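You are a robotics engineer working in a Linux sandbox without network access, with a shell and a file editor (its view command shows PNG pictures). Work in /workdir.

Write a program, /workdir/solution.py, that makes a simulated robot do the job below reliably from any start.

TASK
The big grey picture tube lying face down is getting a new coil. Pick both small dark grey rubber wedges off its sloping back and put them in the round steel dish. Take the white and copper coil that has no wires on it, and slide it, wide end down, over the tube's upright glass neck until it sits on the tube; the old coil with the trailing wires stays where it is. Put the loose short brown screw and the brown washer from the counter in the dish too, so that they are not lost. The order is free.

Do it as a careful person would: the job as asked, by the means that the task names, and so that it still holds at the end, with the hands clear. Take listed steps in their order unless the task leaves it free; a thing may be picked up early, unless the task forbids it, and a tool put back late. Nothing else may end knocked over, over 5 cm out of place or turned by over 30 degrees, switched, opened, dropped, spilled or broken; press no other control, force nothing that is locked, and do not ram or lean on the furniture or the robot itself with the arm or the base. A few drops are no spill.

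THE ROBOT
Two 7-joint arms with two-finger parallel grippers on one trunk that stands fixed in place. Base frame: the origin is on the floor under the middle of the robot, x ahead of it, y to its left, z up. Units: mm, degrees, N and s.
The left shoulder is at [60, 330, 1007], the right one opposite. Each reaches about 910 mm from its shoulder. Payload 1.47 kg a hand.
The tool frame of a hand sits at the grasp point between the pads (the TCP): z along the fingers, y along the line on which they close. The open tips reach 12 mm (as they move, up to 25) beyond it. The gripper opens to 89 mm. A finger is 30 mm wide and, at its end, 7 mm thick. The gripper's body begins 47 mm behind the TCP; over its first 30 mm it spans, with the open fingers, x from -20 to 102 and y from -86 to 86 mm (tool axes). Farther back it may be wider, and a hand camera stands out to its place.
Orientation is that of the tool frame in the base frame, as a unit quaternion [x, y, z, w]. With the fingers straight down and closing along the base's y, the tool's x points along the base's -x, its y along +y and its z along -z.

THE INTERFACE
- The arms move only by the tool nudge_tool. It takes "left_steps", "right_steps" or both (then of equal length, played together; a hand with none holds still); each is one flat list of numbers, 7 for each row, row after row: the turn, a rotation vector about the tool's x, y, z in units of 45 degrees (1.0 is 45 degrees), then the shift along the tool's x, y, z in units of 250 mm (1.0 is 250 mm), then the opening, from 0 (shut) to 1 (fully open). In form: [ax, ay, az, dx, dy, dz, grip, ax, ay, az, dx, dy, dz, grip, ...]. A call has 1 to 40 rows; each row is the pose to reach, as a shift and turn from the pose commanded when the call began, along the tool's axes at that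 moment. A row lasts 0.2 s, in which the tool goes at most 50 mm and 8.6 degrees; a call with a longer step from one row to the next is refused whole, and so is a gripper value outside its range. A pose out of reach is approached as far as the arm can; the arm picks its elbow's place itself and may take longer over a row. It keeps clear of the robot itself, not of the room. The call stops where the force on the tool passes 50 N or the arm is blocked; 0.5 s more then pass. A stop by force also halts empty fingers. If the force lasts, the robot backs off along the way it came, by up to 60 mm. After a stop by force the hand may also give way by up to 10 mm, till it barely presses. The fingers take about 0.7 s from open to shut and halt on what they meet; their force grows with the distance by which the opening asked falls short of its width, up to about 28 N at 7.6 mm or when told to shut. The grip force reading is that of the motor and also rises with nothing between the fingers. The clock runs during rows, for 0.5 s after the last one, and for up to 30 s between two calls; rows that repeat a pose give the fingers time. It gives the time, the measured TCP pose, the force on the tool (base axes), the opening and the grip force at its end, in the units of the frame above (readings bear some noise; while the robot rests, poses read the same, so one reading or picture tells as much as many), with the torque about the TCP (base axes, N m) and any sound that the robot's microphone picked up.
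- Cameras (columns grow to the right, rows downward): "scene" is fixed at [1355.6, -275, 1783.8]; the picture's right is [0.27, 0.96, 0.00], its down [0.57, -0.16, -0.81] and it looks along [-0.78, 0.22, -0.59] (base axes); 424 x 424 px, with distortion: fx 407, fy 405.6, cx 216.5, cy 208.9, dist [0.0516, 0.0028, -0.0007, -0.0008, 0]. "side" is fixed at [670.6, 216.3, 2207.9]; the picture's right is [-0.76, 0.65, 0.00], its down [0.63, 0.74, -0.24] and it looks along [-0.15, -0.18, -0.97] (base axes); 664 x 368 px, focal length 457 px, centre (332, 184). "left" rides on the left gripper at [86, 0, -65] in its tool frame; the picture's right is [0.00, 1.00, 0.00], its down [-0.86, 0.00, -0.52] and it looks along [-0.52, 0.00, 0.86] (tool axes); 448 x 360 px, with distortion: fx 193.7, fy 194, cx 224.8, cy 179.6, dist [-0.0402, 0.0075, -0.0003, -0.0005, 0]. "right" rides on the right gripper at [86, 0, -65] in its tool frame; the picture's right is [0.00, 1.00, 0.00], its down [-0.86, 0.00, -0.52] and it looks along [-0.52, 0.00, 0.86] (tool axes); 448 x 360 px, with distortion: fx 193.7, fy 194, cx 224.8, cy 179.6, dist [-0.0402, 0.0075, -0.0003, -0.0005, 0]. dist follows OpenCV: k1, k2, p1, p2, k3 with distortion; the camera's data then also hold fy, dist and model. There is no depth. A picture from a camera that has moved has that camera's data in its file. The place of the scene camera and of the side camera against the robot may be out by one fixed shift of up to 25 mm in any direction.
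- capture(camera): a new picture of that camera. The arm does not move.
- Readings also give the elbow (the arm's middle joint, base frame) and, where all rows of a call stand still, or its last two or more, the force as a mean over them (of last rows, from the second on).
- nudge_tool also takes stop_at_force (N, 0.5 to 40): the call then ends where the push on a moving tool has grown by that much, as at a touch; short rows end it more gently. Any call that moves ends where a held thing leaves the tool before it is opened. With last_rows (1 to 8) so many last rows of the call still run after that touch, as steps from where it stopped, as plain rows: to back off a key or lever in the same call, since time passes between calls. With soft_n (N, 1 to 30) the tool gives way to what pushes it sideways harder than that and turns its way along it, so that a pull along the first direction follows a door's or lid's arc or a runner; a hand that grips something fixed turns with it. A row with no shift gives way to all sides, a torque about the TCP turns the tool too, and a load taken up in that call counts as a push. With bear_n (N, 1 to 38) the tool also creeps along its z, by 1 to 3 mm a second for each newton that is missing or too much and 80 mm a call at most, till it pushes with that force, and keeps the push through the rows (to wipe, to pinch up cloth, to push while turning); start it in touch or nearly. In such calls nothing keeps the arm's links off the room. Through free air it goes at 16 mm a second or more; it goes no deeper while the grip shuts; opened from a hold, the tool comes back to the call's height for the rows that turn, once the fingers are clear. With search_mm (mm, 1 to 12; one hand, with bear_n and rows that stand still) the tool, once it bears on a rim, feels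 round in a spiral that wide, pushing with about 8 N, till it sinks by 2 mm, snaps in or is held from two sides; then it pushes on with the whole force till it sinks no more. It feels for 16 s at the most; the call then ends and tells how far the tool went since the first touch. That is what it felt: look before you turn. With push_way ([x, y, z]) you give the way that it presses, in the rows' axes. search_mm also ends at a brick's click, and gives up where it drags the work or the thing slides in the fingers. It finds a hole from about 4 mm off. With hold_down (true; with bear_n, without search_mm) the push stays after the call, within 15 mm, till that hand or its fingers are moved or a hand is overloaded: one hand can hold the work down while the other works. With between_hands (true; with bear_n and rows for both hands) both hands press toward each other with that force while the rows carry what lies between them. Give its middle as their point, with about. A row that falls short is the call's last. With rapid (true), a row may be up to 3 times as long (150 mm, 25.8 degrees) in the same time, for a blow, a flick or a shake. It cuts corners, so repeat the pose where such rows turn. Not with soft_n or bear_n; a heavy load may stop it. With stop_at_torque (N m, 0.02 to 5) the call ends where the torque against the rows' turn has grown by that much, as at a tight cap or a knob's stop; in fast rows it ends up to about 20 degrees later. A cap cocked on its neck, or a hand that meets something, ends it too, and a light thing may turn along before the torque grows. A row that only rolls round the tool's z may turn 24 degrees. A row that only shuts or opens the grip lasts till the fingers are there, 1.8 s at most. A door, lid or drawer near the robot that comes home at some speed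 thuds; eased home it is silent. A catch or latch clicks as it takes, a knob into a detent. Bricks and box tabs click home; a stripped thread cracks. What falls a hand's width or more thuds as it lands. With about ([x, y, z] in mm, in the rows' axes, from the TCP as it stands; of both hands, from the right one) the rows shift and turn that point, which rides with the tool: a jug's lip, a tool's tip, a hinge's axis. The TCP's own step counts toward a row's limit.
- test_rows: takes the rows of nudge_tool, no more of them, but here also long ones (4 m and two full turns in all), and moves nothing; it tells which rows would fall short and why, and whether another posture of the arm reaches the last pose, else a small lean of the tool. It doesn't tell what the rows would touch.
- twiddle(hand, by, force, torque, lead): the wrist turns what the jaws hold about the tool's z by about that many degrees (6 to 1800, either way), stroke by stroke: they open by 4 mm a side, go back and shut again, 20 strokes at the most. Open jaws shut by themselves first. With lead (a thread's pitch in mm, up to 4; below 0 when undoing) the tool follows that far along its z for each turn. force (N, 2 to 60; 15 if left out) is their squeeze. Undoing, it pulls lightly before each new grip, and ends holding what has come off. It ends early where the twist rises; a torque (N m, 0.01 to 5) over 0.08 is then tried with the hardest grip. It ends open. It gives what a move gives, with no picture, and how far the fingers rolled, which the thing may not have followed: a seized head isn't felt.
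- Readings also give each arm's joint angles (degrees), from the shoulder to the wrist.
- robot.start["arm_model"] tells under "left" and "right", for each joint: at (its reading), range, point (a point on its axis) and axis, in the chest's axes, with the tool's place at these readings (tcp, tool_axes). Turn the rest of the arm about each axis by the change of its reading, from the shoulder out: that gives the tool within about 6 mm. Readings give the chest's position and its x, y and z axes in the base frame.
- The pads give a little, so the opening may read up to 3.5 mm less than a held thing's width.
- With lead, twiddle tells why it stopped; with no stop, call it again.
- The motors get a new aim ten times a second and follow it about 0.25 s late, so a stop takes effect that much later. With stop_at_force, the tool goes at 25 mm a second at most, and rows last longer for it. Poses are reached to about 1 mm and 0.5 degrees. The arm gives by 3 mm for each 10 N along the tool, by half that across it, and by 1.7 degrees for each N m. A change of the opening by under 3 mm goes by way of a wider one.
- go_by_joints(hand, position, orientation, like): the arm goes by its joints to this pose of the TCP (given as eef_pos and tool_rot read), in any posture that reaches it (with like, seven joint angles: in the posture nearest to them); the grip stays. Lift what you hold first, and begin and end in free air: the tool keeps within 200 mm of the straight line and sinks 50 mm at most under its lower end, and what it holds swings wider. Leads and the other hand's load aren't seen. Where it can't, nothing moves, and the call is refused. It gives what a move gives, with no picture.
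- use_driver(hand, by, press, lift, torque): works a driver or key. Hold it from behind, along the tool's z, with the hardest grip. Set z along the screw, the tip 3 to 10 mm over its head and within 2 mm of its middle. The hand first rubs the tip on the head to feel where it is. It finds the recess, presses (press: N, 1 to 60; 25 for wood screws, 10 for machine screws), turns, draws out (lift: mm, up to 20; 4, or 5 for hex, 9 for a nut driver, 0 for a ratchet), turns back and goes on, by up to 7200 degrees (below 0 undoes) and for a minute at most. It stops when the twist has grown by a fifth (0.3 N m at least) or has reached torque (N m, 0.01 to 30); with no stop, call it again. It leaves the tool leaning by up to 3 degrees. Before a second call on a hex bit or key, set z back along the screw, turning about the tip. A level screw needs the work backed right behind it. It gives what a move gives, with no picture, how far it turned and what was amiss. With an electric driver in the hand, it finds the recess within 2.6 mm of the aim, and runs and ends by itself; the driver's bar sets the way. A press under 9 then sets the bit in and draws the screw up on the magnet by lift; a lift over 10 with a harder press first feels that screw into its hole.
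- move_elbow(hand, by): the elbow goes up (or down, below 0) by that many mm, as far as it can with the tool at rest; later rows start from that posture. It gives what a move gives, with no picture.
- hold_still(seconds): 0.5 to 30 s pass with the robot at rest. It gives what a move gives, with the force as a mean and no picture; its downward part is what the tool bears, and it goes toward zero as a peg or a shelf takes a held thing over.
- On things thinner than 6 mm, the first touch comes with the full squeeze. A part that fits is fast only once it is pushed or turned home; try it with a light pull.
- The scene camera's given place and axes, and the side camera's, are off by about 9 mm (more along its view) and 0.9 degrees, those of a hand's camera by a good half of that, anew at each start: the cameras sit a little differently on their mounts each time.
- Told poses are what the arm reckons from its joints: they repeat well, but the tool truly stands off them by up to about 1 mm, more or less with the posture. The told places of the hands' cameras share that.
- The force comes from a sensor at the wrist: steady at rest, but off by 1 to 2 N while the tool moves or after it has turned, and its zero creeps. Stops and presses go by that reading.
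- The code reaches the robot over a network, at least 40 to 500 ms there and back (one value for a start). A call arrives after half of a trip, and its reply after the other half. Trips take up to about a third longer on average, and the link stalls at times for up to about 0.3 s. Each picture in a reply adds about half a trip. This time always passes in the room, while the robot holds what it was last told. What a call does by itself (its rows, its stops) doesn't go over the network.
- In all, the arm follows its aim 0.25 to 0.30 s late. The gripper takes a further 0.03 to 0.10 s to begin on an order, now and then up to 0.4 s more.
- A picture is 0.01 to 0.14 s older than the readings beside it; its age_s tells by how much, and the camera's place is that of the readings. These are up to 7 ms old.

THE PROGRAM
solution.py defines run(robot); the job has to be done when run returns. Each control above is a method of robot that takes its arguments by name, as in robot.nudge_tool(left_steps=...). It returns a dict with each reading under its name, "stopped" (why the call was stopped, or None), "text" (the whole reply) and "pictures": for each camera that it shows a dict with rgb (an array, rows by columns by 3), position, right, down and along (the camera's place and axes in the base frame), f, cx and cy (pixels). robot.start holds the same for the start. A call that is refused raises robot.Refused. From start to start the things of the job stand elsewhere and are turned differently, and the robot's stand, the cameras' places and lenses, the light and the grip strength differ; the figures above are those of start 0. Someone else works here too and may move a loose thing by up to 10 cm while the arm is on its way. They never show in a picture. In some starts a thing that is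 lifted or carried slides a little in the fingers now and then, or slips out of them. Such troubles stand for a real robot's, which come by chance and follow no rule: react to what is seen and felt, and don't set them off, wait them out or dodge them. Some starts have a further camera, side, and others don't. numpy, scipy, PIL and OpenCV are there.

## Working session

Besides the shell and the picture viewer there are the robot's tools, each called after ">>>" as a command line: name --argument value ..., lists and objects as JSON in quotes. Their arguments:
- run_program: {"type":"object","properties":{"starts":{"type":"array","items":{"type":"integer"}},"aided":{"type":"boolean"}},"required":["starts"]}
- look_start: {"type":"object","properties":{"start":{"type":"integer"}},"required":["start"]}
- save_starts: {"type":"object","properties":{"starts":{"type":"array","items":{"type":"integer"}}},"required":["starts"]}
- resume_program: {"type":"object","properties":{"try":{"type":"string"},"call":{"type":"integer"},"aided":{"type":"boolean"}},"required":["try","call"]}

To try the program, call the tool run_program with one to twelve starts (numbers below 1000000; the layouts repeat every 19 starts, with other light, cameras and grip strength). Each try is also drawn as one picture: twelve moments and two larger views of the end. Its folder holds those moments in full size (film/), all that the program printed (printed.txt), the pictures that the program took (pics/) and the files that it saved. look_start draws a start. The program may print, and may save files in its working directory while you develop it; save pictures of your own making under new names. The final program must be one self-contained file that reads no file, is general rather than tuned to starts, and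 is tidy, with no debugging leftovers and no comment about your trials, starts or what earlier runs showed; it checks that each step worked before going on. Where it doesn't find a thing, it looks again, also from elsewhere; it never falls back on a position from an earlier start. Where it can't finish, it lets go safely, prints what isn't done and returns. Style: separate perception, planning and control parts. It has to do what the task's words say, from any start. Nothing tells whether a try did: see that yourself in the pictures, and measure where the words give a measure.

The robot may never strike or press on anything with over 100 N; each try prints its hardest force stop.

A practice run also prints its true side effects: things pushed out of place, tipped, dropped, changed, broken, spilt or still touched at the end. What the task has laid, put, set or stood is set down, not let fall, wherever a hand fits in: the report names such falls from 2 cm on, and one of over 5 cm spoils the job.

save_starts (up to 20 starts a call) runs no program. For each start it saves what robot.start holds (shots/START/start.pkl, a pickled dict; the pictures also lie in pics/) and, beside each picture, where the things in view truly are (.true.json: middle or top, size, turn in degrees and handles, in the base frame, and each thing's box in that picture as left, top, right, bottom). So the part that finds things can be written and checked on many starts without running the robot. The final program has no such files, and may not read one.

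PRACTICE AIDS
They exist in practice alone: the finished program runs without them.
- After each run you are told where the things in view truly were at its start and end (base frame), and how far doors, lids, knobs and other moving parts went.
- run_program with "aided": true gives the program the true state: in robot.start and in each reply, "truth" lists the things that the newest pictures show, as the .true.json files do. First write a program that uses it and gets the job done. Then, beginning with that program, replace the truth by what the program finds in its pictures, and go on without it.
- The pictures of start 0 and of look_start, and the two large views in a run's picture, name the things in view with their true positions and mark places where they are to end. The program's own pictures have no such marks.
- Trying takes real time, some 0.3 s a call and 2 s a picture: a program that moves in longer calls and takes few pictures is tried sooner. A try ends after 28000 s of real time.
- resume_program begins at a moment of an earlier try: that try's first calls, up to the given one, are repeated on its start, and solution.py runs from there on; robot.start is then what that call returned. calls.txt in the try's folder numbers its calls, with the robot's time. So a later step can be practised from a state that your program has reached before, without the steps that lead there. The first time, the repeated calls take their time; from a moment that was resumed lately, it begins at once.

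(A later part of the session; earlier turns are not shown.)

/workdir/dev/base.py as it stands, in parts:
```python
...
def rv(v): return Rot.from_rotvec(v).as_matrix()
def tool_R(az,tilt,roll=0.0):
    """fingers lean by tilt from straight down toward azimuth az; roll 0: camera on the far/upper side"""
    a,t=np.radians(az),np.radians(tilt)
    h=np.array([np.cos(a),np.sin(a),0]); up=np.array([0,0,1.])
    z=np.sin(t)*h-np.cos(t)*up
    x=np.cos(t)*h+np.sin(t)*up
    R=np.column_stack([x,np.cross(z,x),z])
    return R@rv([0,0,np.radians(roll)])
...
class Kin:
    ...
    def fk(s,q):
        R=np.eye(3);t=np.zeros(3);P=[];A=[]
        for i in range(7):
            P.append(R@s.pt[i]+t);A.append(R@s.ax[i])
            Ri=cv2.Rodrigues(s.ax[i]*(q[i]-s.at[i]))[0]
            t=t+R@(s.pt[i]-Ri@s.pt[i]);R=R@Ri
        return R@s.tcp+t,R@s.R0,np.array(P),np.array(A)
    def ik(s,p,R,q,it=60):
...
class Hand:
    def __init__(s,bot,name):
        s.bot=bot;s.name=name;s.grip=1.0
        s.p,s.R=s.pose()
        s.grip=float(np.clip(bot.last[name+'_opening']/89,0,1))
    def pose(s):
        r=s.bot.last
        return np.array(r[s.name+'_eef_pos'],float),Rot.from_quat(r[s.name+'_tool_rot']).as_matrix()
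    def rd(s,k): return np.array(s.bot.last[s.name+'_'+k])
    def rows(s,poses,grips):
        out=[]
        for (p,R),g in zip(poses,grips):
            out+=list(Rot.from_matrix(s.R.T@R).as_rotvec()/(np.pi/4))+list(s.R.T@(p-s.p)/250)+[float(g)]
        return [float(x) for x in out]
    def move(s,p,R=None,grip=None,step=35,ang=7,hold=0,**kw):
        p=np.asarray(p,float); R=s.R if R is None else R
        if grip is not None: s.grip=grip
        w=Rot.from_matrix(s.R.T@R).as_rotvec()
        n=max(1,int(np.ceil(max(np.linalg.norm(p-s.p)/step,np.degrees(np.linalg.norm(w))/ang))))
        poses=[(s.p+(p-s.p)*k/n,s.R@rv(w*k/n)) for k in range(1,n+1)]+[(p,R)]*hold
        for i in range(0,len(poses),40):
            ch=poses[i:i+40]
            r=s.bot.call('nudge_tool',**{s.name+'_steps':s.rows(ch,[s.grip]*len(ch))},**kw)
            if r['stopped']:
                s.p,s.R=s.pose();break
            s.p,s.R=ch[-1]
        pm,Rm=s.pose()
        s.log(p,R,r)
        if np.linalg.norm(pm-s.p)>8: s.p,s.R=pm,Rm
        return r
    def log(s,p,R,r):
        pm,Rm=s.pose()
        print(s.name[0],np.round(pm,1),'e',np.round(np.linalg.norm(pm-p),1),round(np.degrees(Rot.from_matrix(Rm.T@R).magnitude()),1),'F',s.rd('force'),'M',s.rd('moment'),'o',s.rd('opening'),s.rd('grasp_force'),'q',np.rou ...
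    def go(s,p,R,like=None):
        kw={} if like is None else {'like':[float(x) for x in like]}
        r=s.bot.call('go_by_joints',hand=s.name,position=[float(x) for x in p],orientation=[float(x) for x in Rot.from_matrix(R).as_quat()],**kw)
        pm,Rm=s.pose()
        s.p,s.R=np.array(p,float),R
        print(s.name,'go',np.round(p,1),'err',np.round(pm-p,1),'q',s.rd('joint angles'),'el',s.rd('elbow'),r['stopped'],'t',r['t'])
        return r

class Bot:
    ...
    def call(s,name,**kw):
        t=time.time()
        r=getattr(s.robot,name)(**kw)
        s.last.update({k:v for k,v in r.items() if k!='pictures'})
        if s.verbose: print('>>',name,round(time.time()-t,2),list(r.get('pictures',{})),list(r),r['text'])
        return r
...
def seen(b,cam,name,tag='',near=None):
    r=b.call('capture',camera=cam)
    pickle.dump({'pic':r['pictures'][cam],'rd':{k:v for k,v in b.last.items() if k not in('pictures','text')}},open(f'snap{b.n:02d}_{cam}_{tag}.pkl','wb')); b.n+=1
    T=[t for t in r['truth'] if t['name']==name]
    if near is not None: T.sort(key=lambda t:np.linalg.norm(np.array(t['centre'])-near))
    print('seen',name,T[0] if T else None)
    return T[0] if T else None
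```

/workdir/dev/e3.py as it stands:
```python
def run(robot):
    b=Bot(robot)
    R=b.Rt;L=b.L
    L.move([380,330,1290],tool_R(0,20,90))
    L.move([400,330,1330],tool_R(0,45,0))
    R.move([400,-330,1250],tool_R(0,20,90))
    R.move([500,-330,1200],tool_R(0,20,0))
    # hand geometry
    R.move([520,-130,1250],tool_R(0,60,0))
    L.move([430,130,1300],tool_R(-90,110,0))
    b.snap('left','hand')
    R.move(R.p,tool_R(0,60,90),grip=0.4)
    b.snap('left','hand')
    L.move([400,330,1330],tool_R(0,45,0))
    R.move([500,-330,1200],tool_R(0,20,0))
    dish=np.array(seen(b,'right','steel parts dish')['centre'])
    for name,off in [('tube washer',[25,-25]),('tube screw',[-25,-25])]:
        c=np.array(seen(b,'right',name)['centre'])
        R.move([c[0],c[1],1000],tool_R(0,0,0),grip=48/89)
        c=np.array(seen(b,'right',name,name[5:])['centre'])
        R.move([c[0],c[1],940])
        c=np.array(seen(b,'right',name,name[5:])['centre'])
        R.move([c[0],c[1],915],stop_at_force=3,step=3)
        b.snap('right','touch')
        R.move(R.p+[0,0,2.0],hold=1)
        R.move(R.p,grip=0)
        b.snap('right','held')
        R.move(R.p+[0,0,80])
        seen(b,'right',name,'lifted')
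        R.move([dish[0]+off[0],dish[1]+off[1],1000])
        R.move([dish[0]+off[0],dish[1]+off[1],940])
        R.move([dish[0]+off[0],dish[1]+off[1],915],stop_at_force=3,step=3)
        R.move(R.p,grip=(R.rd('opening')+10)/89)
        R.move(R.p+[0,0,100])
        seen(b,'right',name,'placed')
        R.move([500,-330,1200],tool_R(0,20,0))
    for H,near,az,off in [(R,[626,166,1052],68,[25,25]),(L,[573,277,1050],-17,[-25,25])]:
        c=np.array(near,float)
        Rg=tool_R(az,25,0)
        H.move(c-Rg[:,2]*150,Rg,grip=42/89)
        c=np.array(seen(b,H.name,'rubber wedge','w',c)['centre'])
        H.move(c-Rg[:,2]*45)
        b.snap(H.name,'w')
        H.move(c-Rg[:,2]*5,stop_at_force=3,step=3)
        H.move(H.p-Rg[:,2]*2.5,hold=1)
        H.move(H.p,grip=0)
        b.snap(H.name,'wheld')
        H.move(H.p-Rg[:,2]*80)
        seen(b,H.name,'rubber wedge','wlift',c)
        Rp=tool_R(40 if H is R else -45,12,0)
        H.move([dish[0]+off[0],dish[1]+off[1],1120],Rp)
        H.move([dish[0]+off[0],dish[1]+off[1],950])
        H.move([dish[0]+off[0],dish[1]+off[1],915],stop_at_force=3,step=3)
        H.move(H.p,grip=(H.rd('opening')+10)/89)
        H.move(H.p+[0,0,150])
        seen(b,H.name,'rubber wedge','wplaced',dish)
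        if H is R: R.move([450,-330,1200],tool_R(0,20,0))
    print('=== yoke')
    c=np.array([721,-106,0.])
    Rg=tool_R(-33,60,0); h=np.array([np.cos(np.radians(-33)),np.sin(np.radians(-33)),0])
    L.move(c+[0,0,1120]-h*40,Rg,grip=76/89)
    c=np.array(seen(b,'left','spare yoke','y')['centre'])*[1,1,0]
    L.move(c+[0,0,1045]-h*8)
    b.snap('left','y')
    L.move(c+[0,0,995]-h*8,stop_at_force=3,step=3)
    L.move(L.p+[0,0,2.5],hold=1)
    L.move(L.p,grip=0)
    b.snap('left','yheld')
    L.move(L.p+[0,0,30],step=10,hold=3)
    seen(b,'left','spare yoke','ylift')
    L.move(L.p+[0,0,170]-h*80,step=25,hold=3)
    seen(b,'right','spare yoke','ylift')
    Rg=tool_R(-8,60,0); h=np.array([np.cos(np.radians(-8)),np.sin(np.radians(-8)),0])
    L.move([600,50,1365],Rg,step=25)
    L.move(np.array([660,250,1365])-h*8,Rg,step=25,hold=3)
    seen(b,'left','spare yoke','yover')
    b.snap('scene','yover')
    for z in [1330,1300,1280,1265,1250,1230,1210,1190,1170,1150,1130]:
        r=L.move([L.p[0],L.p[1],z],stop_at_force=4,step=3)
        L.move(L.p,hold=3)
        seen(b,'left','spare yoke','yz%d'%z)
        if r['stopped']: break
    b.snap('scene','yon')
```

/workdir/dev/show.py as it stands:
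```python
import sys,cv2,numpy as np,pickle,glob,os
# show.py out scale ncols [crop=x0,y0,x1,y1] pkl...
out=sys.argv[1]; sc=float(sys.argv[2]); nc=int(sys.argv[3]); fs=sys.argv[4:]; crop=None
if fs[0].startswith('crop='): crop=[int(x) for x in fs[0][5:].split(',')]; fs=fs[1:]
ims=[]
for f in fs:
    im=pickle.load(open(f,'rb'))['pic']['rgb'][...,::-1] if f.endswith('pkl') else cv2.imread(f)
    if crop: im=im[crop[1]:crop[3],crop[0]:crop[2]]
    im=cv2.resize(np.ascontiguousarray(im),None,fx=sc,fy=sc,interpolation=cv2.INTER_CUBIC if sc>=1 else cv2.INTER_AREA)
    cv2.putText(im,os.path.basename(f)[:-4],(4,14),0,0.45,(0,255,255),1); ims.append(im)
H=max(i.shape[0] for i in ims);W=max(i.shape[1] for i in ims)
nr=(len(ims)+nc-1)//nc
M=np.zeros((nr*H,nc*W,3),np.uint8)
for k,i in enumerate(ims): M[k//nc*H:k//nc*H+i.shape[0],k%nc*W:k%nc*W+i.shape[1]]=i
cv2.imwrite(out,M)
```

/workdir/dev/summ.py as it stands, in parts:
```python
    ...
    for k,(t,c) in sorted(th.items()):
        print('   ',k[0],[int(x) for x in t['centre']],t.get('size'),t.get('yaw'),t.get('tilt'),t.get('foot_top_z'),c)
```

```bash
cd /workdir; sed -e "s/'size.*yaw'/y/; s/'name': '[a-z ]*', //; s/'foot_top_z'//; s/, 'box.*//; s/  */ /g; s/ M \[[^]]*\]//" runs/004_start15/printed.txt | cut -c1-170 | head -78; python3 dev/show.py pics/a.png 0.9 4 runs/004_start15/snap0[0-9]*.pkl runs/004_start15/snap1[01]*.pkl
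```

```text
l [ 380.3 330. 1289.5] e 0.6 0.2 F [ 2.3 -0.4 -0.4] o 88.8 0.1 q [ 59 -40 -24 96 -28 103 -64] 
l [ 400.1 330.4 1330. ] e 0.4 0.2 F [2.5 0.4 0.8] o 88.8 0.0 q [ 30 -48 -11 113 -23 72 18] 
r [ 380.6 -330.1 1244. ] e 20.3 25.0 F [ 0.4 0. -0.2] o 88.8 0.0 q [ 139 -72 -16 94 -70 156 -176] 
r [ 380.5 -330.4 1244. ] e 127.3 113.8 F [ 0.3 0.1 -0.3] o 88.8 0.1 q [ 140 -72 -15 94 -71 156 -175] 
r [ 380.7 -330. 1243.9] e 243.8 118.4 F [ 0.3 0.1 -0.4] o 88.8 0.0 q [ 140 -72 -15 94 -71 156 -175] 
l [ 430.6 129.4 1299.6] e 0.9 0.4 F [-3.2 0.8 3.6] o 88.8 0.0 q [ 113 -104 -56 138 -18 21 -48] 
r [ 380.7 -330.1 1243.9] e 0.1 50.5 F [ 0.4 0.2 -0.5] o 36.0 0.0 q [ 140 -72 -15 94 -71 156 -175] 
l [ 399.6 329.8 1329.3] e 0.8 0.4 F [2.4 0.3 0.4] o 88.8 0.0 q [ 30 -48 -11 113 -22 72 18] 
r [ 380.7 -330.2 1243.9] e 127.1 113.8 F [ 0.7 0.2 -0.1] o 36.0 0.1 q [ 140 -72 -15 94 -71 156 -175] 
seen steel parts dish {'centre': [510.0, -124.0, 921.0], y: -178.0, 'tilt': 0, : [900.0, 942.0]}
seen tube washer {'centre': [499.0, -479.0, 901.0], y: -178.0, 'tilt': 0, : [900.0, 903.0]}
r [ 380.7 -330.2 1243.9] e 309.2 114.9 F [0.6 0.2 0.1] o 48.0 0.0 q [ 140 -72 -15 94 -71 156 -175] 
seen tube washer {'centre': [499.0, -479.0, 901.0], y: -178.0, 'tilt': 0, : [900.0, 903.0]}
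r [ 380.7 -330.2 1243.9] e 358.5 0.0 F [ 0.5 0.3 -0.1] o 48.0 0.1 q [ 140 -72 -15 94 -71 156 -175] 
seen tube washer {'centre': [499.0, -479.0, 901.0], y: -178.0, 'tilt': 0, : [900.0, 903.0]}
r [ 381.6 -331.4 1241. ] e 376.6 0.0 F [0. 0. 0.1] o 48.0 0.0 q [ 140 -73 -15 94 -71 156 -176] 
r [ 381.6 -331.4 1241. ] e 2.0 0.0 F [-0.1 -0.1 0.2] o 48.0 0.2 q [ 140 -73 -16 94 -71 156 -176] 
r [ 381.6 -331.5 1241. ] e 2.0 0.0 F [ 0. 0. -0.1] o 0.0 23.1 q [ 140 -73 -16 94 -71 156 -176] 
r [ 381.6 -331.4 1241. ] e 82.0 0.0 F [ 0. -0.3 0.1] o 0.0 22.7 q [ 140 -73 -16 94 -71 156 -176] 
seen tube washer {'centre': [499.0, -479.0, 901.0], y: -178.0, 'tilt': 0, : [900.0, 903.0]}
r [ 537.5 -150.6 998.5] e 3.3 0.5 F [ 0. -0.2 0.2] o 0.0 22.1 q [ 144 -90 -56 111 -93 121 -176] 
r [ 537.3 -149.4 940.9] e 2.5 0.6 F [-0.7 0. 0.4] o 0.0 22.6 q [ 138 -90 -64 118 -94 112 -174] 
r [ 537.1 -149.3 939.4] e 24.5 0.6 F [ 0. -0.1 0.6] o 0.0 22.7 q [ 138 -90 -64 118 -94 112 -174] stopped in row 3 (right hand): the force on the tool changed by as muc
r [ 537. -149.2 940.7] e 1.3 0.0 F [-0.2 -0.5 3.1] o 9.9 0.0 q [ 138 -90 -64 118 -94 112 -174] 
r [ 537.6 -149.4 993.9] e 45.5 0.5 F [ 0.2 0.3 -0.2] o 9.9 0.1 q [ 142 -88 -58 112 -92 118 -175] 
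seen tube washer {'centre': [499.0, -479.0, 901.0], y: -178.0, 'tilt': 0, : [900.0, 903.0]}
r [ 537.7 -149.7 993.6] e 276.6 114.3 F [ 0.2 -0.1 0. ] o 9.9 0.0 q [ 142 -88 -58 112 -92 118 -175] 
seen tube screw {'centre': [543.0, -339.0, 911.0], y: -136.0, 'tilt': 0, : [900.0, 922.0]}
r [ 537.7 -149.7 993.6] e 189.5 115.4 F [ 0.2 0. -0.2] o 48.0 0.1 q [ 142 -88 -58 112 -92 118 -175] 
seen tube screw {'centre': [543.0, -339.0, 911.0], y: -136.0, 'tilt': 0, : [900.0, 922.0]}
r [ 536.2 -160.7 989.3] e 185.1 0.6 F [ 0.2 -0.5 -0.1] o 48.0 0.1 q [ 136 -83 -61 113 -87 112 -175] 
seen tube screw {'centre': [543.0, -339.0, 911.0], y: -136.0, 'tilt': 0, : [900.0, 922.0]}
r [ 535.1 -172.5 982.6] e 179.9 0.6 F [ 0.2 0. -0.2] o 48.0 0.0 q [ 137 -88 -59 115 -91 116 -176] 
r [ 535.1 -172.7 984.8] e 0.3 0.0 F [ 0.2 -0.1 -0.3] o 48.0 0.1 q [ 137 -88 -59 115 -90 116 -176] 
r [ 535.1 -173.1 984.7] e 0.6 0.4 F [ 0. -0.4 -0.1] o 0.0 20.9 q [ 137 -88 -59 115 -90 116 -176] 
r [ 534.7 -173.8 993.1] e 71.5 0.7 F [ 0.2 -0.1 0. ] o 0.0 20.5 q [ 139 -90 -56 114 -92 120 -175] 
seen tube screw {'centre': [543.0, -339.0, 911.0], y: -136.0, 'tilt': 0, : [900.0, 922.0]}
r [ 486. -148.9 999.2] e 1.3 0.2 F [ 0.6 -0.3 -0.2] o 0.0 20.3 q [ 140 -89 -54 120 -87 121 -167] 
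r [ 485.6 -149.2 939.6] e 0.7 0.3 F [ 0.3 -0.1 0.9] o 0.0 20.5 q [ 137 -95 -60 126 -93 118 -166] 
r [ 485.4 -149.2 939.6] e 24.6 0.2 F [-0.3 -0.1 0.6] o 0.0 20.6 q [ 137 -95 -60 126 -92 118 -166] stopped in row 3 (right hand): the force on the tool changed by as muc
r [ 485.6 -149.5 940.6] e 1.1 0.1 F [ 0.3 -0.8 2.8] o 9.9 0.2 q [ 137 -95 -60 126 -92 118 -166] 
r [ 485.4 -148.9 1039.7] e 0.3 0.1 F [-0.1 -0.2 0.3] o 9.9 0.0 q [ 142 -85 -51 114 -84 124 -168] 
seen tube screw {'centre': [543.0, -339.0, 911.0], y: -136.0, 'tilt': 0, : [900.0, 922.0]}
r [ 486.2 -159.3 1048.9] e 228.4 109.1 F [0. 0.2 0.3] o 9.9 0.1 q [ 145 -88 -47 114 -87 129 -175] 
r [ 486.3 -159.4 1048.7] e 322.4 174.4 F [ 0.1 -0.1 -0.1] o 42.0 0.1 q [ 145 -88 -47 114 -87 129 -175] 
seen rubber wedge {'centre': [626.0, 166.0, 1052.0], y: -112.0, 'tilt': 11, : [1041.0, 1062.0]}
r [ 508.5 -108.9 1053.7] e 282.7 0.5 F [-0.1 -0.6 0.1] o 42.0 0.0 q [ 150 -80 -54 104 -86 123 -175] 
r [ 534.8 -52.9 1048.9] e 235.1 1.9 F [-0.2 0.2 0. ] o 42.0 0.2 q [ 158 -73 -62 93 -85 116 -176] 
r [ 534.5 -53. 1051.5] e 0.9 0.2 F [-0.1 0.1 -0.3] o 42.0 0.1 q [ 159 -73 -62 92 -86 117 -176] 
r [ 534.5 -53.1 1051.5] e 0.9 0.2 F [ 0.1 0. -0.2] o 0.0 22.7 q [ 159 -73 -62 92 -86 117 -176] 
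r [ 533.3 -57.9 1059.1] e 71.1 0.5 F [ 0.2 0. -0.6] o 0.0 22.7 q [ 160 -75 -59 92 -88 120 -175] 
seen rubber wedge {'centre': [626.0, 166.0, 1052.0], y: -112.0, 'tilt': 11, : [1041.0, 1062.0]}
r [ 533.2 -57.8 1059.2] e 73.5 150.9 F [ 0. 0. -0.4] o 0.0 21.7 q [ 160 -75 -59 92 -88 120 -175] 
r [533.5 -99.1 950.2] e 1.5 0.1 F [-0.1 0. -0.1] o 0.0 23.0 q [ 147 -87 -64 110 -93 114 -173] 
r [534.6 -98.7 938.9] e 23.9 0.1 F [0. 0. 0.8] o 0.0 23.4 q [ 147 -88 -66 111 -94 113 -173] stopped in row 6 (right hand): the force on the tool changed by as muc
r [534.7 -98.9 940.1] e 1.2 0.1 F [ 0.3 -0.4 2.6] o 9.9 0.0 q [ 147 -88 -66 111 -94 113 -173] 
r [ 533.7 -99. 1028.7] e 60.2 0.4 F [0.6 0.2 0. ] o 9.9 0.0 q [ 152 -82 -57 102 -90 121 -175] 
seen rubber wedge {'centre': [626.0, 166.0, 1052.0], y: -112.0, 'tilt': 11, : [1041.0, 1062.0]}
r [ 533.7 -99.1 1028.5] e 299.6 111.8 F [ 0.3 0.2 -0.2] o 9.9 0.0 q [ 152 -82 -57 102 -90 121 -175] 
l [ 512.1 293.8 1185.5] e 1.8 0.3 F [ 1.9 -0.5 0. ] o 42.4 0.1 q [ 43 -26 -31 111 -12 67 -3] 
seen rubber wedge {'centre': [573.0, 277.0, 1050.0], y: 163.0, 'tilt': 17, : [1037.0, 1063.0]}
l [ 554.7 280.9 1091.4] e 1.8 0.2 F [ 2.3 -0.5 0.1] o 42.4 0.0 q [ 44 -19 -35 121 -8 50 -6] 
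l [ 564.8 277.6 1066.5] e 13.5 0.2 F [-0.4 -0.3 0.9] o 42.4 0.0 q [ 44 -16 -36 122 -7 46 -7] stopped in row 12 (left hand): the force on the tool changed by as muc
l [ 563.8 277.9 1068.5] e 0.3 0.0 F [ 0. 0.1 -0.2] o 42.4 0.0 q [ 44 -16 -36 122 -7 46 -7] 
l [ 564. 278.8 1068.6] e 0.9 0.2 F [-0.1 2.6 0.2] o 18.8 28.3 q [ 44 -16 -36 122 -7 46 -7] 
l [ 531. 287.2 1140.8] e 0.9 0.1 F [0.3 0.3 0. ] o 18.8 28.0 q [ 41 -23 -31 116 -10 59 -4] 
seen rubber wedge {'centre': [540.0, 285.0, 1122.0], y: 163.0, 'tilt': 15, : [1109.0, 1134.0]}
l [ 494.6 -10.9 1125.4] e 88.8 7.0 F [-0.1 -0.3 -0.4] o 18.8 28.2 q [ 53 3 -15 92 0 70 -1] 
l [ 494.9 -12.5 1121.4] e 192.2 0.0 F [-0.1 0.1 -0.3] o 18.8 27.8 q [ 53 3 -15 93 0 69 -1] 
l [ 495. -12.4 1121.5] e 224.1 0.0 F [ 0. -0.1 0. ] o 18.8 28.1 q [ 53 3 -15 93 0 69 -1] 
l [ 495. -12.4 1121.6] e 0.1 0.0 F [-0.2 0.1 0.2] o 28.4 0.0 q [ 53 3 -15 93 0 69 -1] 
l [ 495. -12.4 1121.5] e 150.0 0.0 F [ 0.1 -0.1 0.1] o 28.4 0.0 q [ 53 3 -15 93 0 69 -1] 
seen rubber wedge {'centre': [626.0, 166.0, 1052.0], y: -112.0, 'tilt': 11, : [1041.0, 1062.0]}
=== yoke
l [ 495. -12.3 1121.5] e 205.5 45.2 F [-0.1 0.3 0. ] o 75.6 0.1 q [ 53 3 -15 93 0 69 -1] 
seen spare yoke {'centre': [721.0, -106.0, 955.0], y: -74.0, 'tilt': 0, : [900.0, 1009.0]}
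l [ 495. -12.3 1121.5] e 248.8 0.0 F [0.1 0.2 0.2] o 75.6 0.1 q [ 53 3 -15 93 0 69 -1] 
l [ 495. -12.3 1121.5] e 268.5 0.0 F [ 0. 0.5 -0.2] o 75.6 0.1 q [ 53 3 -15 93 0 69 -1] 
```

View /workdir/pics/a.png

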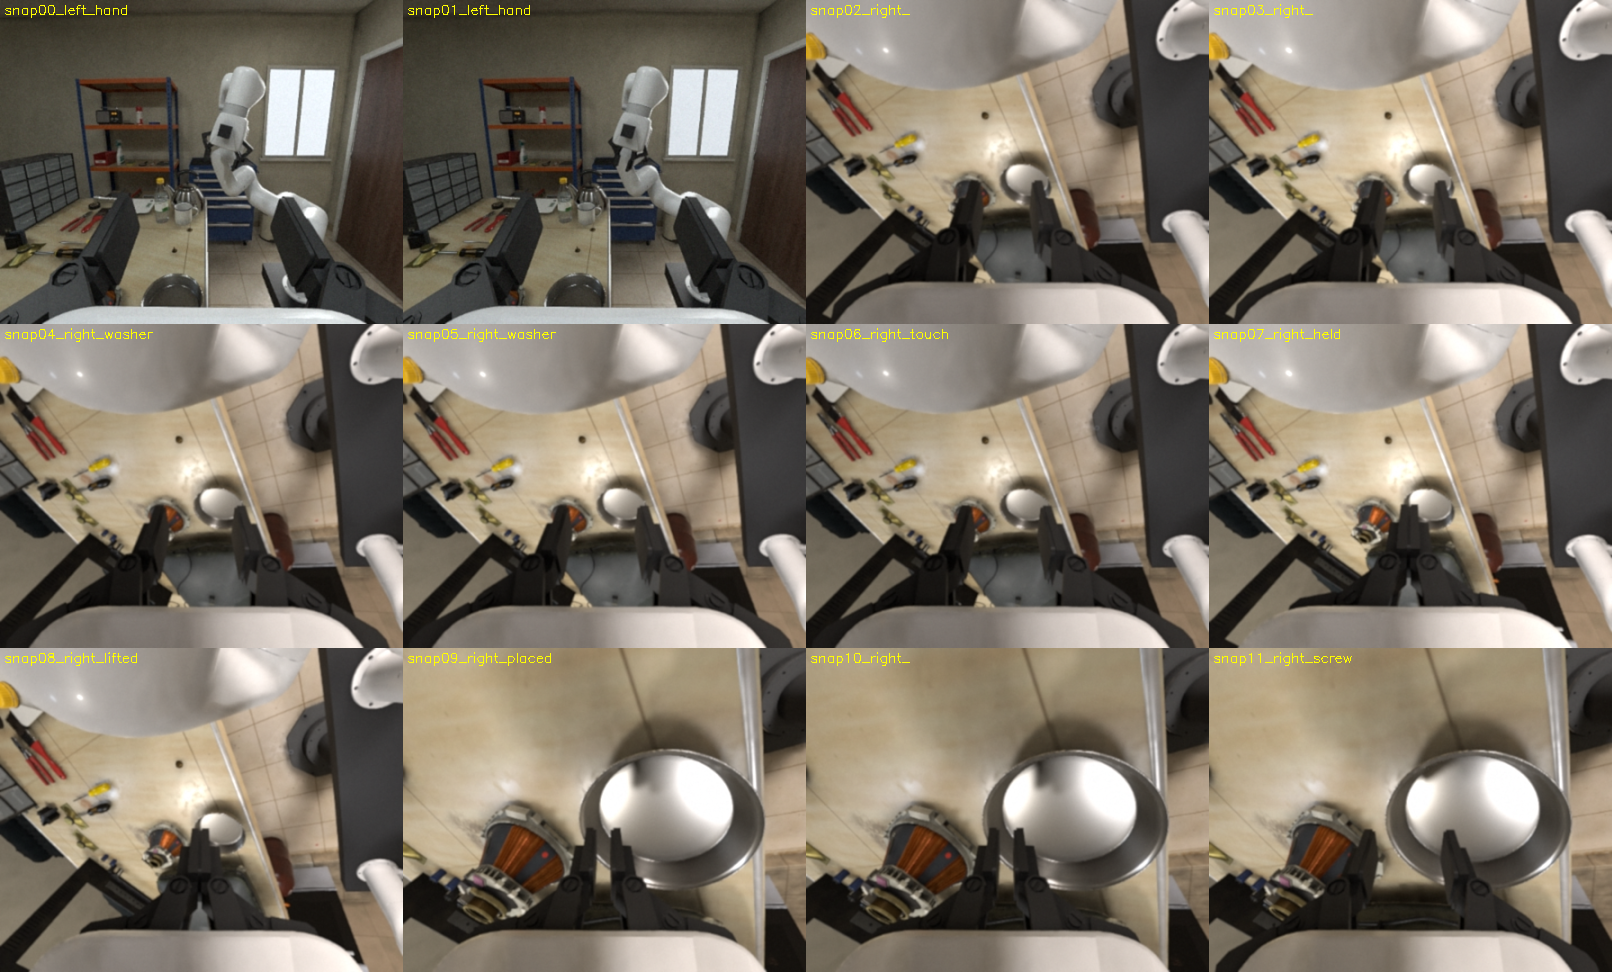

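```bash
cd /workdir; cat > dev/t1.py <<'E'
import sys; sys.path.insert(0,'dev')
from base import *
for s in range(19):
    d=pickle.load(open(f'shots/{s}/start.pkl','rb'))
    print(s,np.round(d['left_joint angles']).astype(int),np.round(d['right_joint angles']).astype(int), d['arm_model']['left']['axis'][0],d['arm_model']['right']['axis'][0])
d=pickle.load(open(f'shots/0/start.pkl','rb'))
for h,y in (('left',330),('right',-330)):
    K=Kin(d['arm_model'][h],np.array(d['chest position']))
    p,R,P,A=K.fk(np.zeros(7)); print(h,'zero',p.round(1),R.round(2).tolist(),P.round(1).tolist(),A.round(2).tolist())
    q,e=K.ik(np.array([400,y,1330.]),tool_R(0,45,0),np.radians([0,-35,0,110,0,70,0])); print(np.degrees(q).round(),e)
E
python3 dev/t1.py
```

```text
0 [ 102  -43  -51   82  -39  122 -143] [-52 -37  26 100  17 114 156] [0.0, 0.0, -1.0] [0.0, 0.0, 1.0]
1 [  87  -51  -33   97  -31  125 -134] [  60  -40  -28   99  -20  116 -151] [0.0, 0.0, -1.0] [0.0, 0.0, 1.0]
2 [  87  -51  -33   97  -31  125 -134] [  60  -40  -28   99  -20  116 -151] [0.0, 0.0, -1.0] [0.0, 0.0, 1.0]
3 [ 102  -43  -51   82  -39  122 -143] [-52 -37  26 100  17 114 156] [0.0, 0.0, -1.0] [0.0, 0.0, 1.0]
4 [  87  -51  -33   97  -31  125 -134] [  60  -40  -28   99  -20  116 -151] [0.0, 0.0, -1.0] [0.0, 0.0, 1.0]
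5 [-61 -40  29  99  20 116 151] [  60  -40  -28   99  -20  116 -151] [0.0, 0.0, -1.0] [0.0, 0.0, 1.0]
6 [ 102  -43  -51   82  -39  122 -143] [-52 -37  26 100  17 114 156] [0.0, 0.0, -1.0] [0.0, 0.0, 1.0]
7 [ 102  -43  -51   82  -39  122 -143] [-52 -38  26 100  17 114 156] [0.0, 0.0, -1.0] [0.0, 0.0, 1.0]
8 [  87  -51  -33   97  -31  125 -134] [  60  -40  -28   99  -20  116 -151] [0.0, 0.0, -1.0] [0.0, 0.0, 1.0]
9 [  87  -51  -32   97  -31  125 -134] [  60  -40  -28   99  -20  116 -151] [0.0, 0.0, -1.0] [0.0, 0.0, 1.0]
10 [ 102  -43  -51   82  -39  122 -143] [-52 -37  26 100  17 114 156] [0.0, 0.0, -1.0] [0.0, 0.0, 1.0]
11 [  87  -51  -33   97  -31  125 -134] [  60  -40  -28   99  -20  116 -151] [0.0, 0.0, -1.0] [0.0, 0.0, 1.0]
12 [  87  -51  -33   97  -31  125 -134] [  60  -40  -28   99  -20  116 -151] [0.0, 0.0, -1.0] [0.0, 0.0, 1.0]
13 [  87  -51  -33   97  -31  125 -134] [  60  -40  -28   99  -20  116 -151] [0.0, 0.0, -1.0] [0.0, 0.0, 1.0]
14 [  87  -51  -33   97  -31  125 -134] [  60  -40  -28   99  -20  116 -151] [0.0, 0.0, -1.0] [0.0, 0.0, 1.0]
15 [  87  -51  -33   97  -31  125 -134] [  60  -40  -28   99  -20  116 -151] [0.0, 0.0, -1.0] [0.0, 0.0, 1.0]
16 [  87  -51  -33   97  -31  125 -134] [  60  -40  -28   99  -20  116 -151] [0.0, 0.0, -1.0] [0.0, 0.0, 1.0]
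17 [  87  -51  -33   97  -31  125 -134] [  60  -40  -28   99  -20  116 -151] [0.0, 0.0, -1.0] [0.0, 0.0, 1.0]
18 [  87  -51  -33   97  -31  125 -134] [  60  -40  -28   99  -20  116 -151] [0.0, 0.0, -1.0] [0.0, 0.0, 1.0]
left zero [ -41.2  329.8 1889.2] [[-1.0, -0.0, -0.0], [0.0, -1.0, -0.0], [-0.0, -0.0, 1.0]] [[59.9, 329.8, 1006.9], [59.9, 329.8, 1006.9], [59.9, 329.8, 1299.9], [112.4, 329.8, 1299.8], [34.9, 329.8, 1642.4], [34.9, 329.8, 1642.4], [-41.1, 329.9, 1739.4]] [[0.0, 0.0, -1.0], [0.0, 1.0, 0.0], [-0.0, -0.0, -1.0], [0.0, 1.0, 0.0], [0.0, 0.0, -1.0], [0.0, 1.0, 0.0], [0.0, 0.0, -1.0]]
[ -0. -46.  -0. 114.  -0.  68.  -0.] 5.66409277486389e-07
right zero [ -41.2 -330.2 1889.3] [[-1.0, -0.0, 0.0], [0.0, -1.0, -0.0], [0.0, -0.0, 1.0]] [[59.9, -330.2, 1006.9], [59.9, -330.2, 1006.9], [59.9, -330.2, 1299.9], [112.4, -330.2, 1299.9], [34.9, -330.3, 1642.4], [34.9, -330.3, 1642.4], [-41.2, -330.2, 1739.5]] [[0.0, 0.0, 1.0], [-0.0, 1.0, 0.0], [0.0, -0.0, 1.0], [0.0, 1.0, 0.0], [0.0, -0.0, 1.0], [0.0, 1.0, 0.0], [0.0, -0.0, 1.0]]
[  0. -46.   0. 114.  -0.  68.   0.] 5.653078933065429e-07
```

```bash
cd /workdir; python3 - <<'E'
s=open('dev/base.py').read()
a=s.index("    def move(s,p"); b=s.index("    def log(s")
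s=s[:a]+'''    def move(s,p,R=None,grip=None,step=35,ang=7,hold=0,quiet=False,**kw):
        p=np.asarray(p,float); R=s.Rt if R is None else R
        s.Rt=R
        if grip is not None: s.grip=grip
        p0,R0=s.pose()
        w=Rot.from_matrix(R0.T@R).as_rotvec()
        n=max(1,int(np.ceil(max(np.linalg.norm(p-p0)/step,np.degrees(np.linalg.norm(w))/ang))))
        poses=[(p0+(p-p0)*k/n,R0@rv(w*k/n)) for k in range(1,n+1)]+[(p,R)]*hold
        for i in range(0,len(poses),40):
            ch=poses[i:i+40]
            s.p,s.R=s.pose()
            r=s.bot.call('nudge_tool',**{s.name+'_steps':s.rows(ch,[s.grip]*len(ch))},**kw)
            if r['stopped']: break
        s.p,s.R=s.pose()
        if not quiet: s.log(p,R,r)
        if not kw and (r['stopped'] or np.linalg.norm(s.p-p)>6): raise RuntimeError('move failed '+r['text'])
        return r
    def jaws(s,mm,n=1):
        s.grip=min(1,mm/89)
        r=s.bot.call('nudge_tool',**{s.name+'_steps':[0,0,0,0,0,0,float(s.grip)]*n})
        s.p,s.R=s.pose(); s.log(s.p,s.R,r)
'''+s[b:]
s=s.replace("        s.p,s.R=s.pose()\n        s.grip=float","        s.p,s.R=s.pose(); s.Rt=s.R\n        s.grip=float")
s=s.replace("s.p,s.R=np.array(p,float),R\n","s.p,s.R=np.array(p,float),R; s.Rt=R\n")
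s=s.replace("print('seen',name,T[0] if T else None)","print('seen',name,[T[0].get(k) for k in ('centre','yaw','tilt','foot_top_z')] if T else None)")
s+='''
HOMEQ=[0,-46,0,114,0,68,0]
def home(b):
    b.L.go([400,330,1330],tool_R(0,45,0),HOMEQ); b.Rt.go([400,-330,1330],tool_R(0,45,0),HOMEQ)
'''
open('dev/base.py','w').write(s)
s=open('dev/e3.py').read()
a=s.index("    L.move([380,330,1290]"); b=s.index("    # hand geometry")
s=s[:a]+"    home(b)\n    r=robot.test_rows(right_steps=[0,0,0,0,0,1,1, 0,0,0,0,0,4,1]); print({k:v for k,v in r.items() if k!='truth'})\n"+s[b:]
s=s.replace("R.move(R.p,grip=0)","R.jaws(0)").replace("H.move(H.p,grip=0)","H.jaws(0)").replace("L.move(L.p,grip=0)","L.jaws(0)")
s=s.replace("R.move(R.p,grip=(R.rd('opening')+10)/89)","R.jaws(R.rd('opening')+10)").replace("H.move(H.p,grip=(H.rd('opening')+10)/89)","H.jaws(H.rd('opening')+10)")
s=s.replace("dish[1]+off[1],940]","dish[1]+off[1],955]").replace("dish[1]+off[1],950]","dish[1]+off[1],960]")
s=s.replace("L.move(L.p,hold=3)","L.jaws(0,4)")
s=s.replace("L.move([430,130,1300],tool_R(-90,110,0))","L.move([400,110,1300],tool_R(-60,90,0))")
s=s.replace("R.move([520,-130,1250],tool_R(0,60,0))","R.move([520,-150,1170],tool_R(30,30,0))").replace("R.move(R.p,tool_R(0,60,90),grip=0.4)","R.move(R.p,tool_R(30,30,90),grip=0.5)")
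open('dev/e3.py','w').write(s)
E
cat dev/base.py dev/e3.py > solution.py
cat > dev/log.sh <<'E'
sed -e "s/  */ /g; s/stopped in row [0-9]* ([a-z ]*): the force.*/TOUCH/; s/ q \[[^]]*\]//" $1/printed.txt | cut -c1-${2:-150}
E
```

```text
(no output)
```

>>> run_program --starts '[15]' --aided true

```text
start 15: the program crashed; ended at 64 s after 50 calls; force stops 0; side effects: none; picture: runs/005_start15/film.png
truly, at the start (base frame, mm): rubber wedge middle [573.0, 277.0, 1050.0], turned 163.0 degrees; steel parts dish middle [510.0, -124.0, 921.0], turned -178.0 degrees; rubber wedge middle [626.0, 166.0, 1052.0], turned -112.0 degrees; spare yoke middle [721.0, -106.0, 955.0], turned -74.0 degrees; picture tube middle [687.0, 246.0, 1066.0], turned -90.0 degrees; tube screw middle [543.0, -339.0, 911.0], turned -136.0 degrees; tube washer middle [499.0, -479.0, 901.0], turned -178.0 degrees; lid middle [640.0, -555.0, 1110.0], turned -90.0 degrees; enamel mug middle [520.0, -555.0, 940.0], turned -180.0 degrees
truly, at the end (base frame, mm): rubber wedge middle [573.0, 277.0, 1050.0], turned 163.0 degrees; steel parts dish middle [511.0, -126.0, 921.0], turned -180.0 degrees; rubber wedge middle [626.0, 166.0, 1052.0], turned -112.0 degrees; spare yoke middle [721.0, -106.0, 955.0], turned -74.0 degrees; picture tube middle [687.0, 246.0, 1066.0], turned -90.0 degrees; tube screw middle [485.0, -150.0, 925.0], turned -136.0 degrees; tube washer middle [534.0, -152.0, 915.0], turned -179.0 degrees; degaussing lead middle [725.0, 283.0, 1006.0]
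truly, parts that move: kitchen scale tare button slides from 0 (shut) to 2 (open) mm: -0 at the start, -0 to -0 on the way, -0 at the end
0.0, 1002.0]]
r [ 485.6 -149.3 1000.7] e 1.0 0.3 F [ 0.2 -0.2  0. ] M [0.02 0.02 0.01] o 20.4 27.7 q [ 16  -3   7 114   0  68  23] 
r [ 485.1 -148.9  955.3] e 0.3 0.2 F [0.  0.1 0.1] M [-0.03 -0.01  0.  ] o 20.4 28.0 q [ 16  -1   7 120   0  61  23] 
r [ 484.8 -149.2  939.1] e 24.1 0.1 F [ 0.1 -0.3 -0.1] M [0.04 0.02 0.01] o 20.4 27.7 q [ 16   0   7 122   0  58  23] stopped in row 7 (right hand): the force on the tool changed by as muc
r [ 484.9 -148.5  938.9] e 0.0 0.0 F [ 0.2 -0.4 -0.1] M [0.05 0.04 0.  ] o 30.0 0.0 q [ 16   0   7 121   0  58  23] 
r [ 484.2 -149.5 1038.8] e 1.2 0.3 F [ 0.2 -0.3 -0.1] M [0.04 0.04 0.  ] o 30.0 0.0 q [ 16  -4   7 109   0  74  23] 
seen tube screw [[485.0, -150.0, 925.0], -136.0, 0, [914.0, 936.0]]
r [ 502.2 -328.6 1201. ] e 2.8 0.6 F [ 0.3  0.3 -0.3] M [ 0.02  0.04 -0.02] o 30.0 0.0 q [  8 -19  -6 104  -3  75   2] 
r [ 600.4   97.2 1188.9] e 10.2 1.7 F [ 0.1 -0.1  0. ] M [0.08 0.08 0.01] o 42.0 0.1 q [ 31  46  12  20   3  92 -28] 
Traceback (most recent call last):
  File "solution.py", line 161, in run
    H.move(c-Rg[:,2]*150,Rg,grip=42/89)
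    ~~~~~~^^^^^^^^^^^^^^^^^^^^^^^^^^^^^
  File "solution.py", line 73, in move
    if not kw and (r['stopped'] or np.linalg.norm(s.p-p)>6): raise RuntimeError('move failed '+r['text'])
                                                             ^^^^^^^^^^^^^^^^^^^^^^^^^^^^^^^^^^^^^^^^^^^^
RuntimeError: move failed t: 63.8
left_eef_pos: [400.8, 330.3, 1329.7]
left_tool_rot: [0.925, -0.003, 0.381, 0.001]
left_force: [2.5, 0.0, 0.7]
left_moment: [0.16, 0.42, 0.11]
left_opening: 88.8
left_grasp_force: 0.0
left_joint angles: [-0.7, -45.9, 0.2, 113.4, 0.8, 67.6, -0.9]
left_elbow: [-114.1, 327.9, 1249.1]
right_eef_pos: [600.4, 97.2, 1188.9]
right_tool_rot: [0.817, 0.534, 0.182, -0.118]
right_force: [0.1, -0.1, 0.0]
right_moment: [0.08, 0.08, 0.01]
right_opening: 42.0
right_grasp_force: 0.1
right_joint angles: [31.2, 46.0, 11.7, 20.1, 3.3, 92.2, -27.9]
right_elbow: [265.0, -193.0, 1174.0]
right hand out of reach, approached as far as the arm can: row 13 (row 13: the arm is stretched; short by 9.0 mm and 1.0 degrees)
right joints allow a turn about the tool's z of: [210.0, -150.0]
chest position: [-0.0, 0.1, 1007.0]
chest axes: [[1.0, 0.0, 0.0], [0.0, 1.0, 0.0], [0.0, 0.0, 1.0]]
```

```bash
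cd /workdir; sh dev/log.sh runs/005_start15 420 | sed 's/ M \[[^]]*\]//' | head -32; ls runs/005_start15/*.pkl | xargs -n1 basename | tr '\n' ' '; python3 dev/show.py pics/a.png 2 2 runs/005_start15/snap0[01]*.pkl;  python3 dev/show.py pics/b.png 1.5 4 crop=110,120,340,330 runs/005_start15/snap0[5678]*.pkl runs/005_start15/snap1[2345]*.pkl
```

```text
left go [ 400 330 1330] err [0.1 0.3 0.4] q [ 1.000e-01 -4.600e+01 -1.000e-01 1.133e+02 0.000e+00 6.780e+01
 0.000e+00] el [-114. 330.9 1248. ] None t 3.4
right go [ 400 -330 1330] err [ 0.2 -0.3 0.6] q [ 2.000e-01 -4.610e+01 -1.000e-01 1.135e+02 -1.000e-01 6.760e+01
 2.000e-01] el [-115. -331. 1248.] None t 7.1
{'stopped': None, 'text': 'right hand would fall short: row 2 (row 2: the arm is stretched; short by 249.0 mm and 0.0 degrees; no clear posture reaches the last pose from here)', 'right hand would fall short': 'row 2 (row 2: the arm is stretched; short by 249.0 mm and 0.0 degrees; no clear posture reaches the last pose from here)', 'pictures': {}}
r [ 519.6 -150.7 1169.2] e 1.1 0.2 F [-0.1 -0.5 0.4] o 88.8 0.0 
l [ 400.4 109.5 1299.8] e 0.7 0.4 F [-1. 0.7 2.9] o 88.8 0.2 
r [ 520.5 -149.8 1168.8] e 1.3 0.3 F [ 0. -0.1 0.7] o 44.8 0.1 
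l [ 400.5 330. 1330.6] e 0.8 0.4 F [2.5 0.4 0.7] o 88.8 0.0 
r [ 498.9 -330.1 1199.6] e 1.2 0.1 F [-0.2 -0.4 0.1] o 44.8 0.1 
seen steel parts dish [[510.0, -124.0, 921.0], -178.0, 0, [900.0, 942.0]]
seen tube washer [[499.0, -479.0, 901.0], -178.0, 0, [900.0, 903.0]]
r [ 499.3 -479.5 1000.9] e 1.1 0.4 F [ 0.1 -0.5 0.5] o 48.0 0.1 
seen tube washer [[499.0, -479.0, 901.0], -178.0, 0, [900.0, 903.0]]
r [ 498.6 -478.2 938.8] e 1.5 0.3 F [-0.1 -0.7 0.7] o 48.0 0.1 
seen tube washer [[499.0, -479.0, 901.0], -178.0, 0, [900.0, 903.0]]
r [ 499.5 -478.5 923.1] e 8.1 0.3 F [-0.2 0.1 0.4] o 48.0 0.3 TOUCH
r [ 499.4 -478.7 925.1] e 0.2 0.7 F [-0.3 0.2 -0.1] o 48.0 0.0 
r [ 499.4 -478.7 925.1] e 0.0 0.0 F [0. 0.1 0.4] o 26.5 27.9 
r [ 499.1 -478.4 1004.4] e 0.8 0.4 F [ 0.1 0.2 -0.4] o 26.5 27.7 
seen tube washer [[498.0, -479.0, 981.0], -178.0, 1, [980.0, 983.0]]
r [ 535.9 -149. 1000.2] e 0.9 0.5 F [-0.2 -0.5 0. ] o 26.5 27.6 
r [ 534.7 -149.4 955.7] e 0.9 0.4 F [ 0. -0.1 0.4] o 26.5 27.6 
r [ 534.4 -149.1 939.1] e 24.1 0.3 F [0.1 0. 0.7] o 26.5 27.8 TOUCH
r [ 534.3 -149.2 939. ] e 0.0 0.0 F [-0.1 -0.1 0. ] o 36.8 0.2 
r [ 535. -148.7 1038.7] e 0.9 0.4 F [ 0.3 0. -0.3] o 36.8 0.1 
seen tube washer [[534.0, -152.0, 915.0], -179.0, 0, [914.0, 917.0]]
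r [ 499.4 -329.8 1200.4] e 0.7 0.2 F [ 0.2 -0.1 0.1] o 36.8 0.0 
seen tube screw [[543.0, -339.0, 911.0], -136.0, 0, [900.0, 922.0]]
r [ 544.2 -339.7 1001. ] e 1.7 0.4 F [ 0.1 -0.1 0.2] o 48.0 0.0 
seen tube screw [[543.0, -339.0, 911.0], -136.0, 0, [900.0, 922.0]]
r [ 543.1 -338.8 939.8] e 0.3 0.3 F [0. 0.1 0.3] o 48.0 0.1 
snap00_left_hand.pkl snap01_left_hand.pkl snap02_right_.pkl snap03_right_.pkl snap04_right_washer.pkl snap05_right_washer.pkl snap06_right_touch.pkl snap07_right_held.pkl snap08_right_lifted.pkl snap09_right_placed.pkl snap10_right_.pkl snap11_right_screw.pkl snap12_right_screw.pkl snap13_right_touch.pkl snap14_right_held.pkl snap15_right_lifted.pkl snap16_right_placed.pkl 
```

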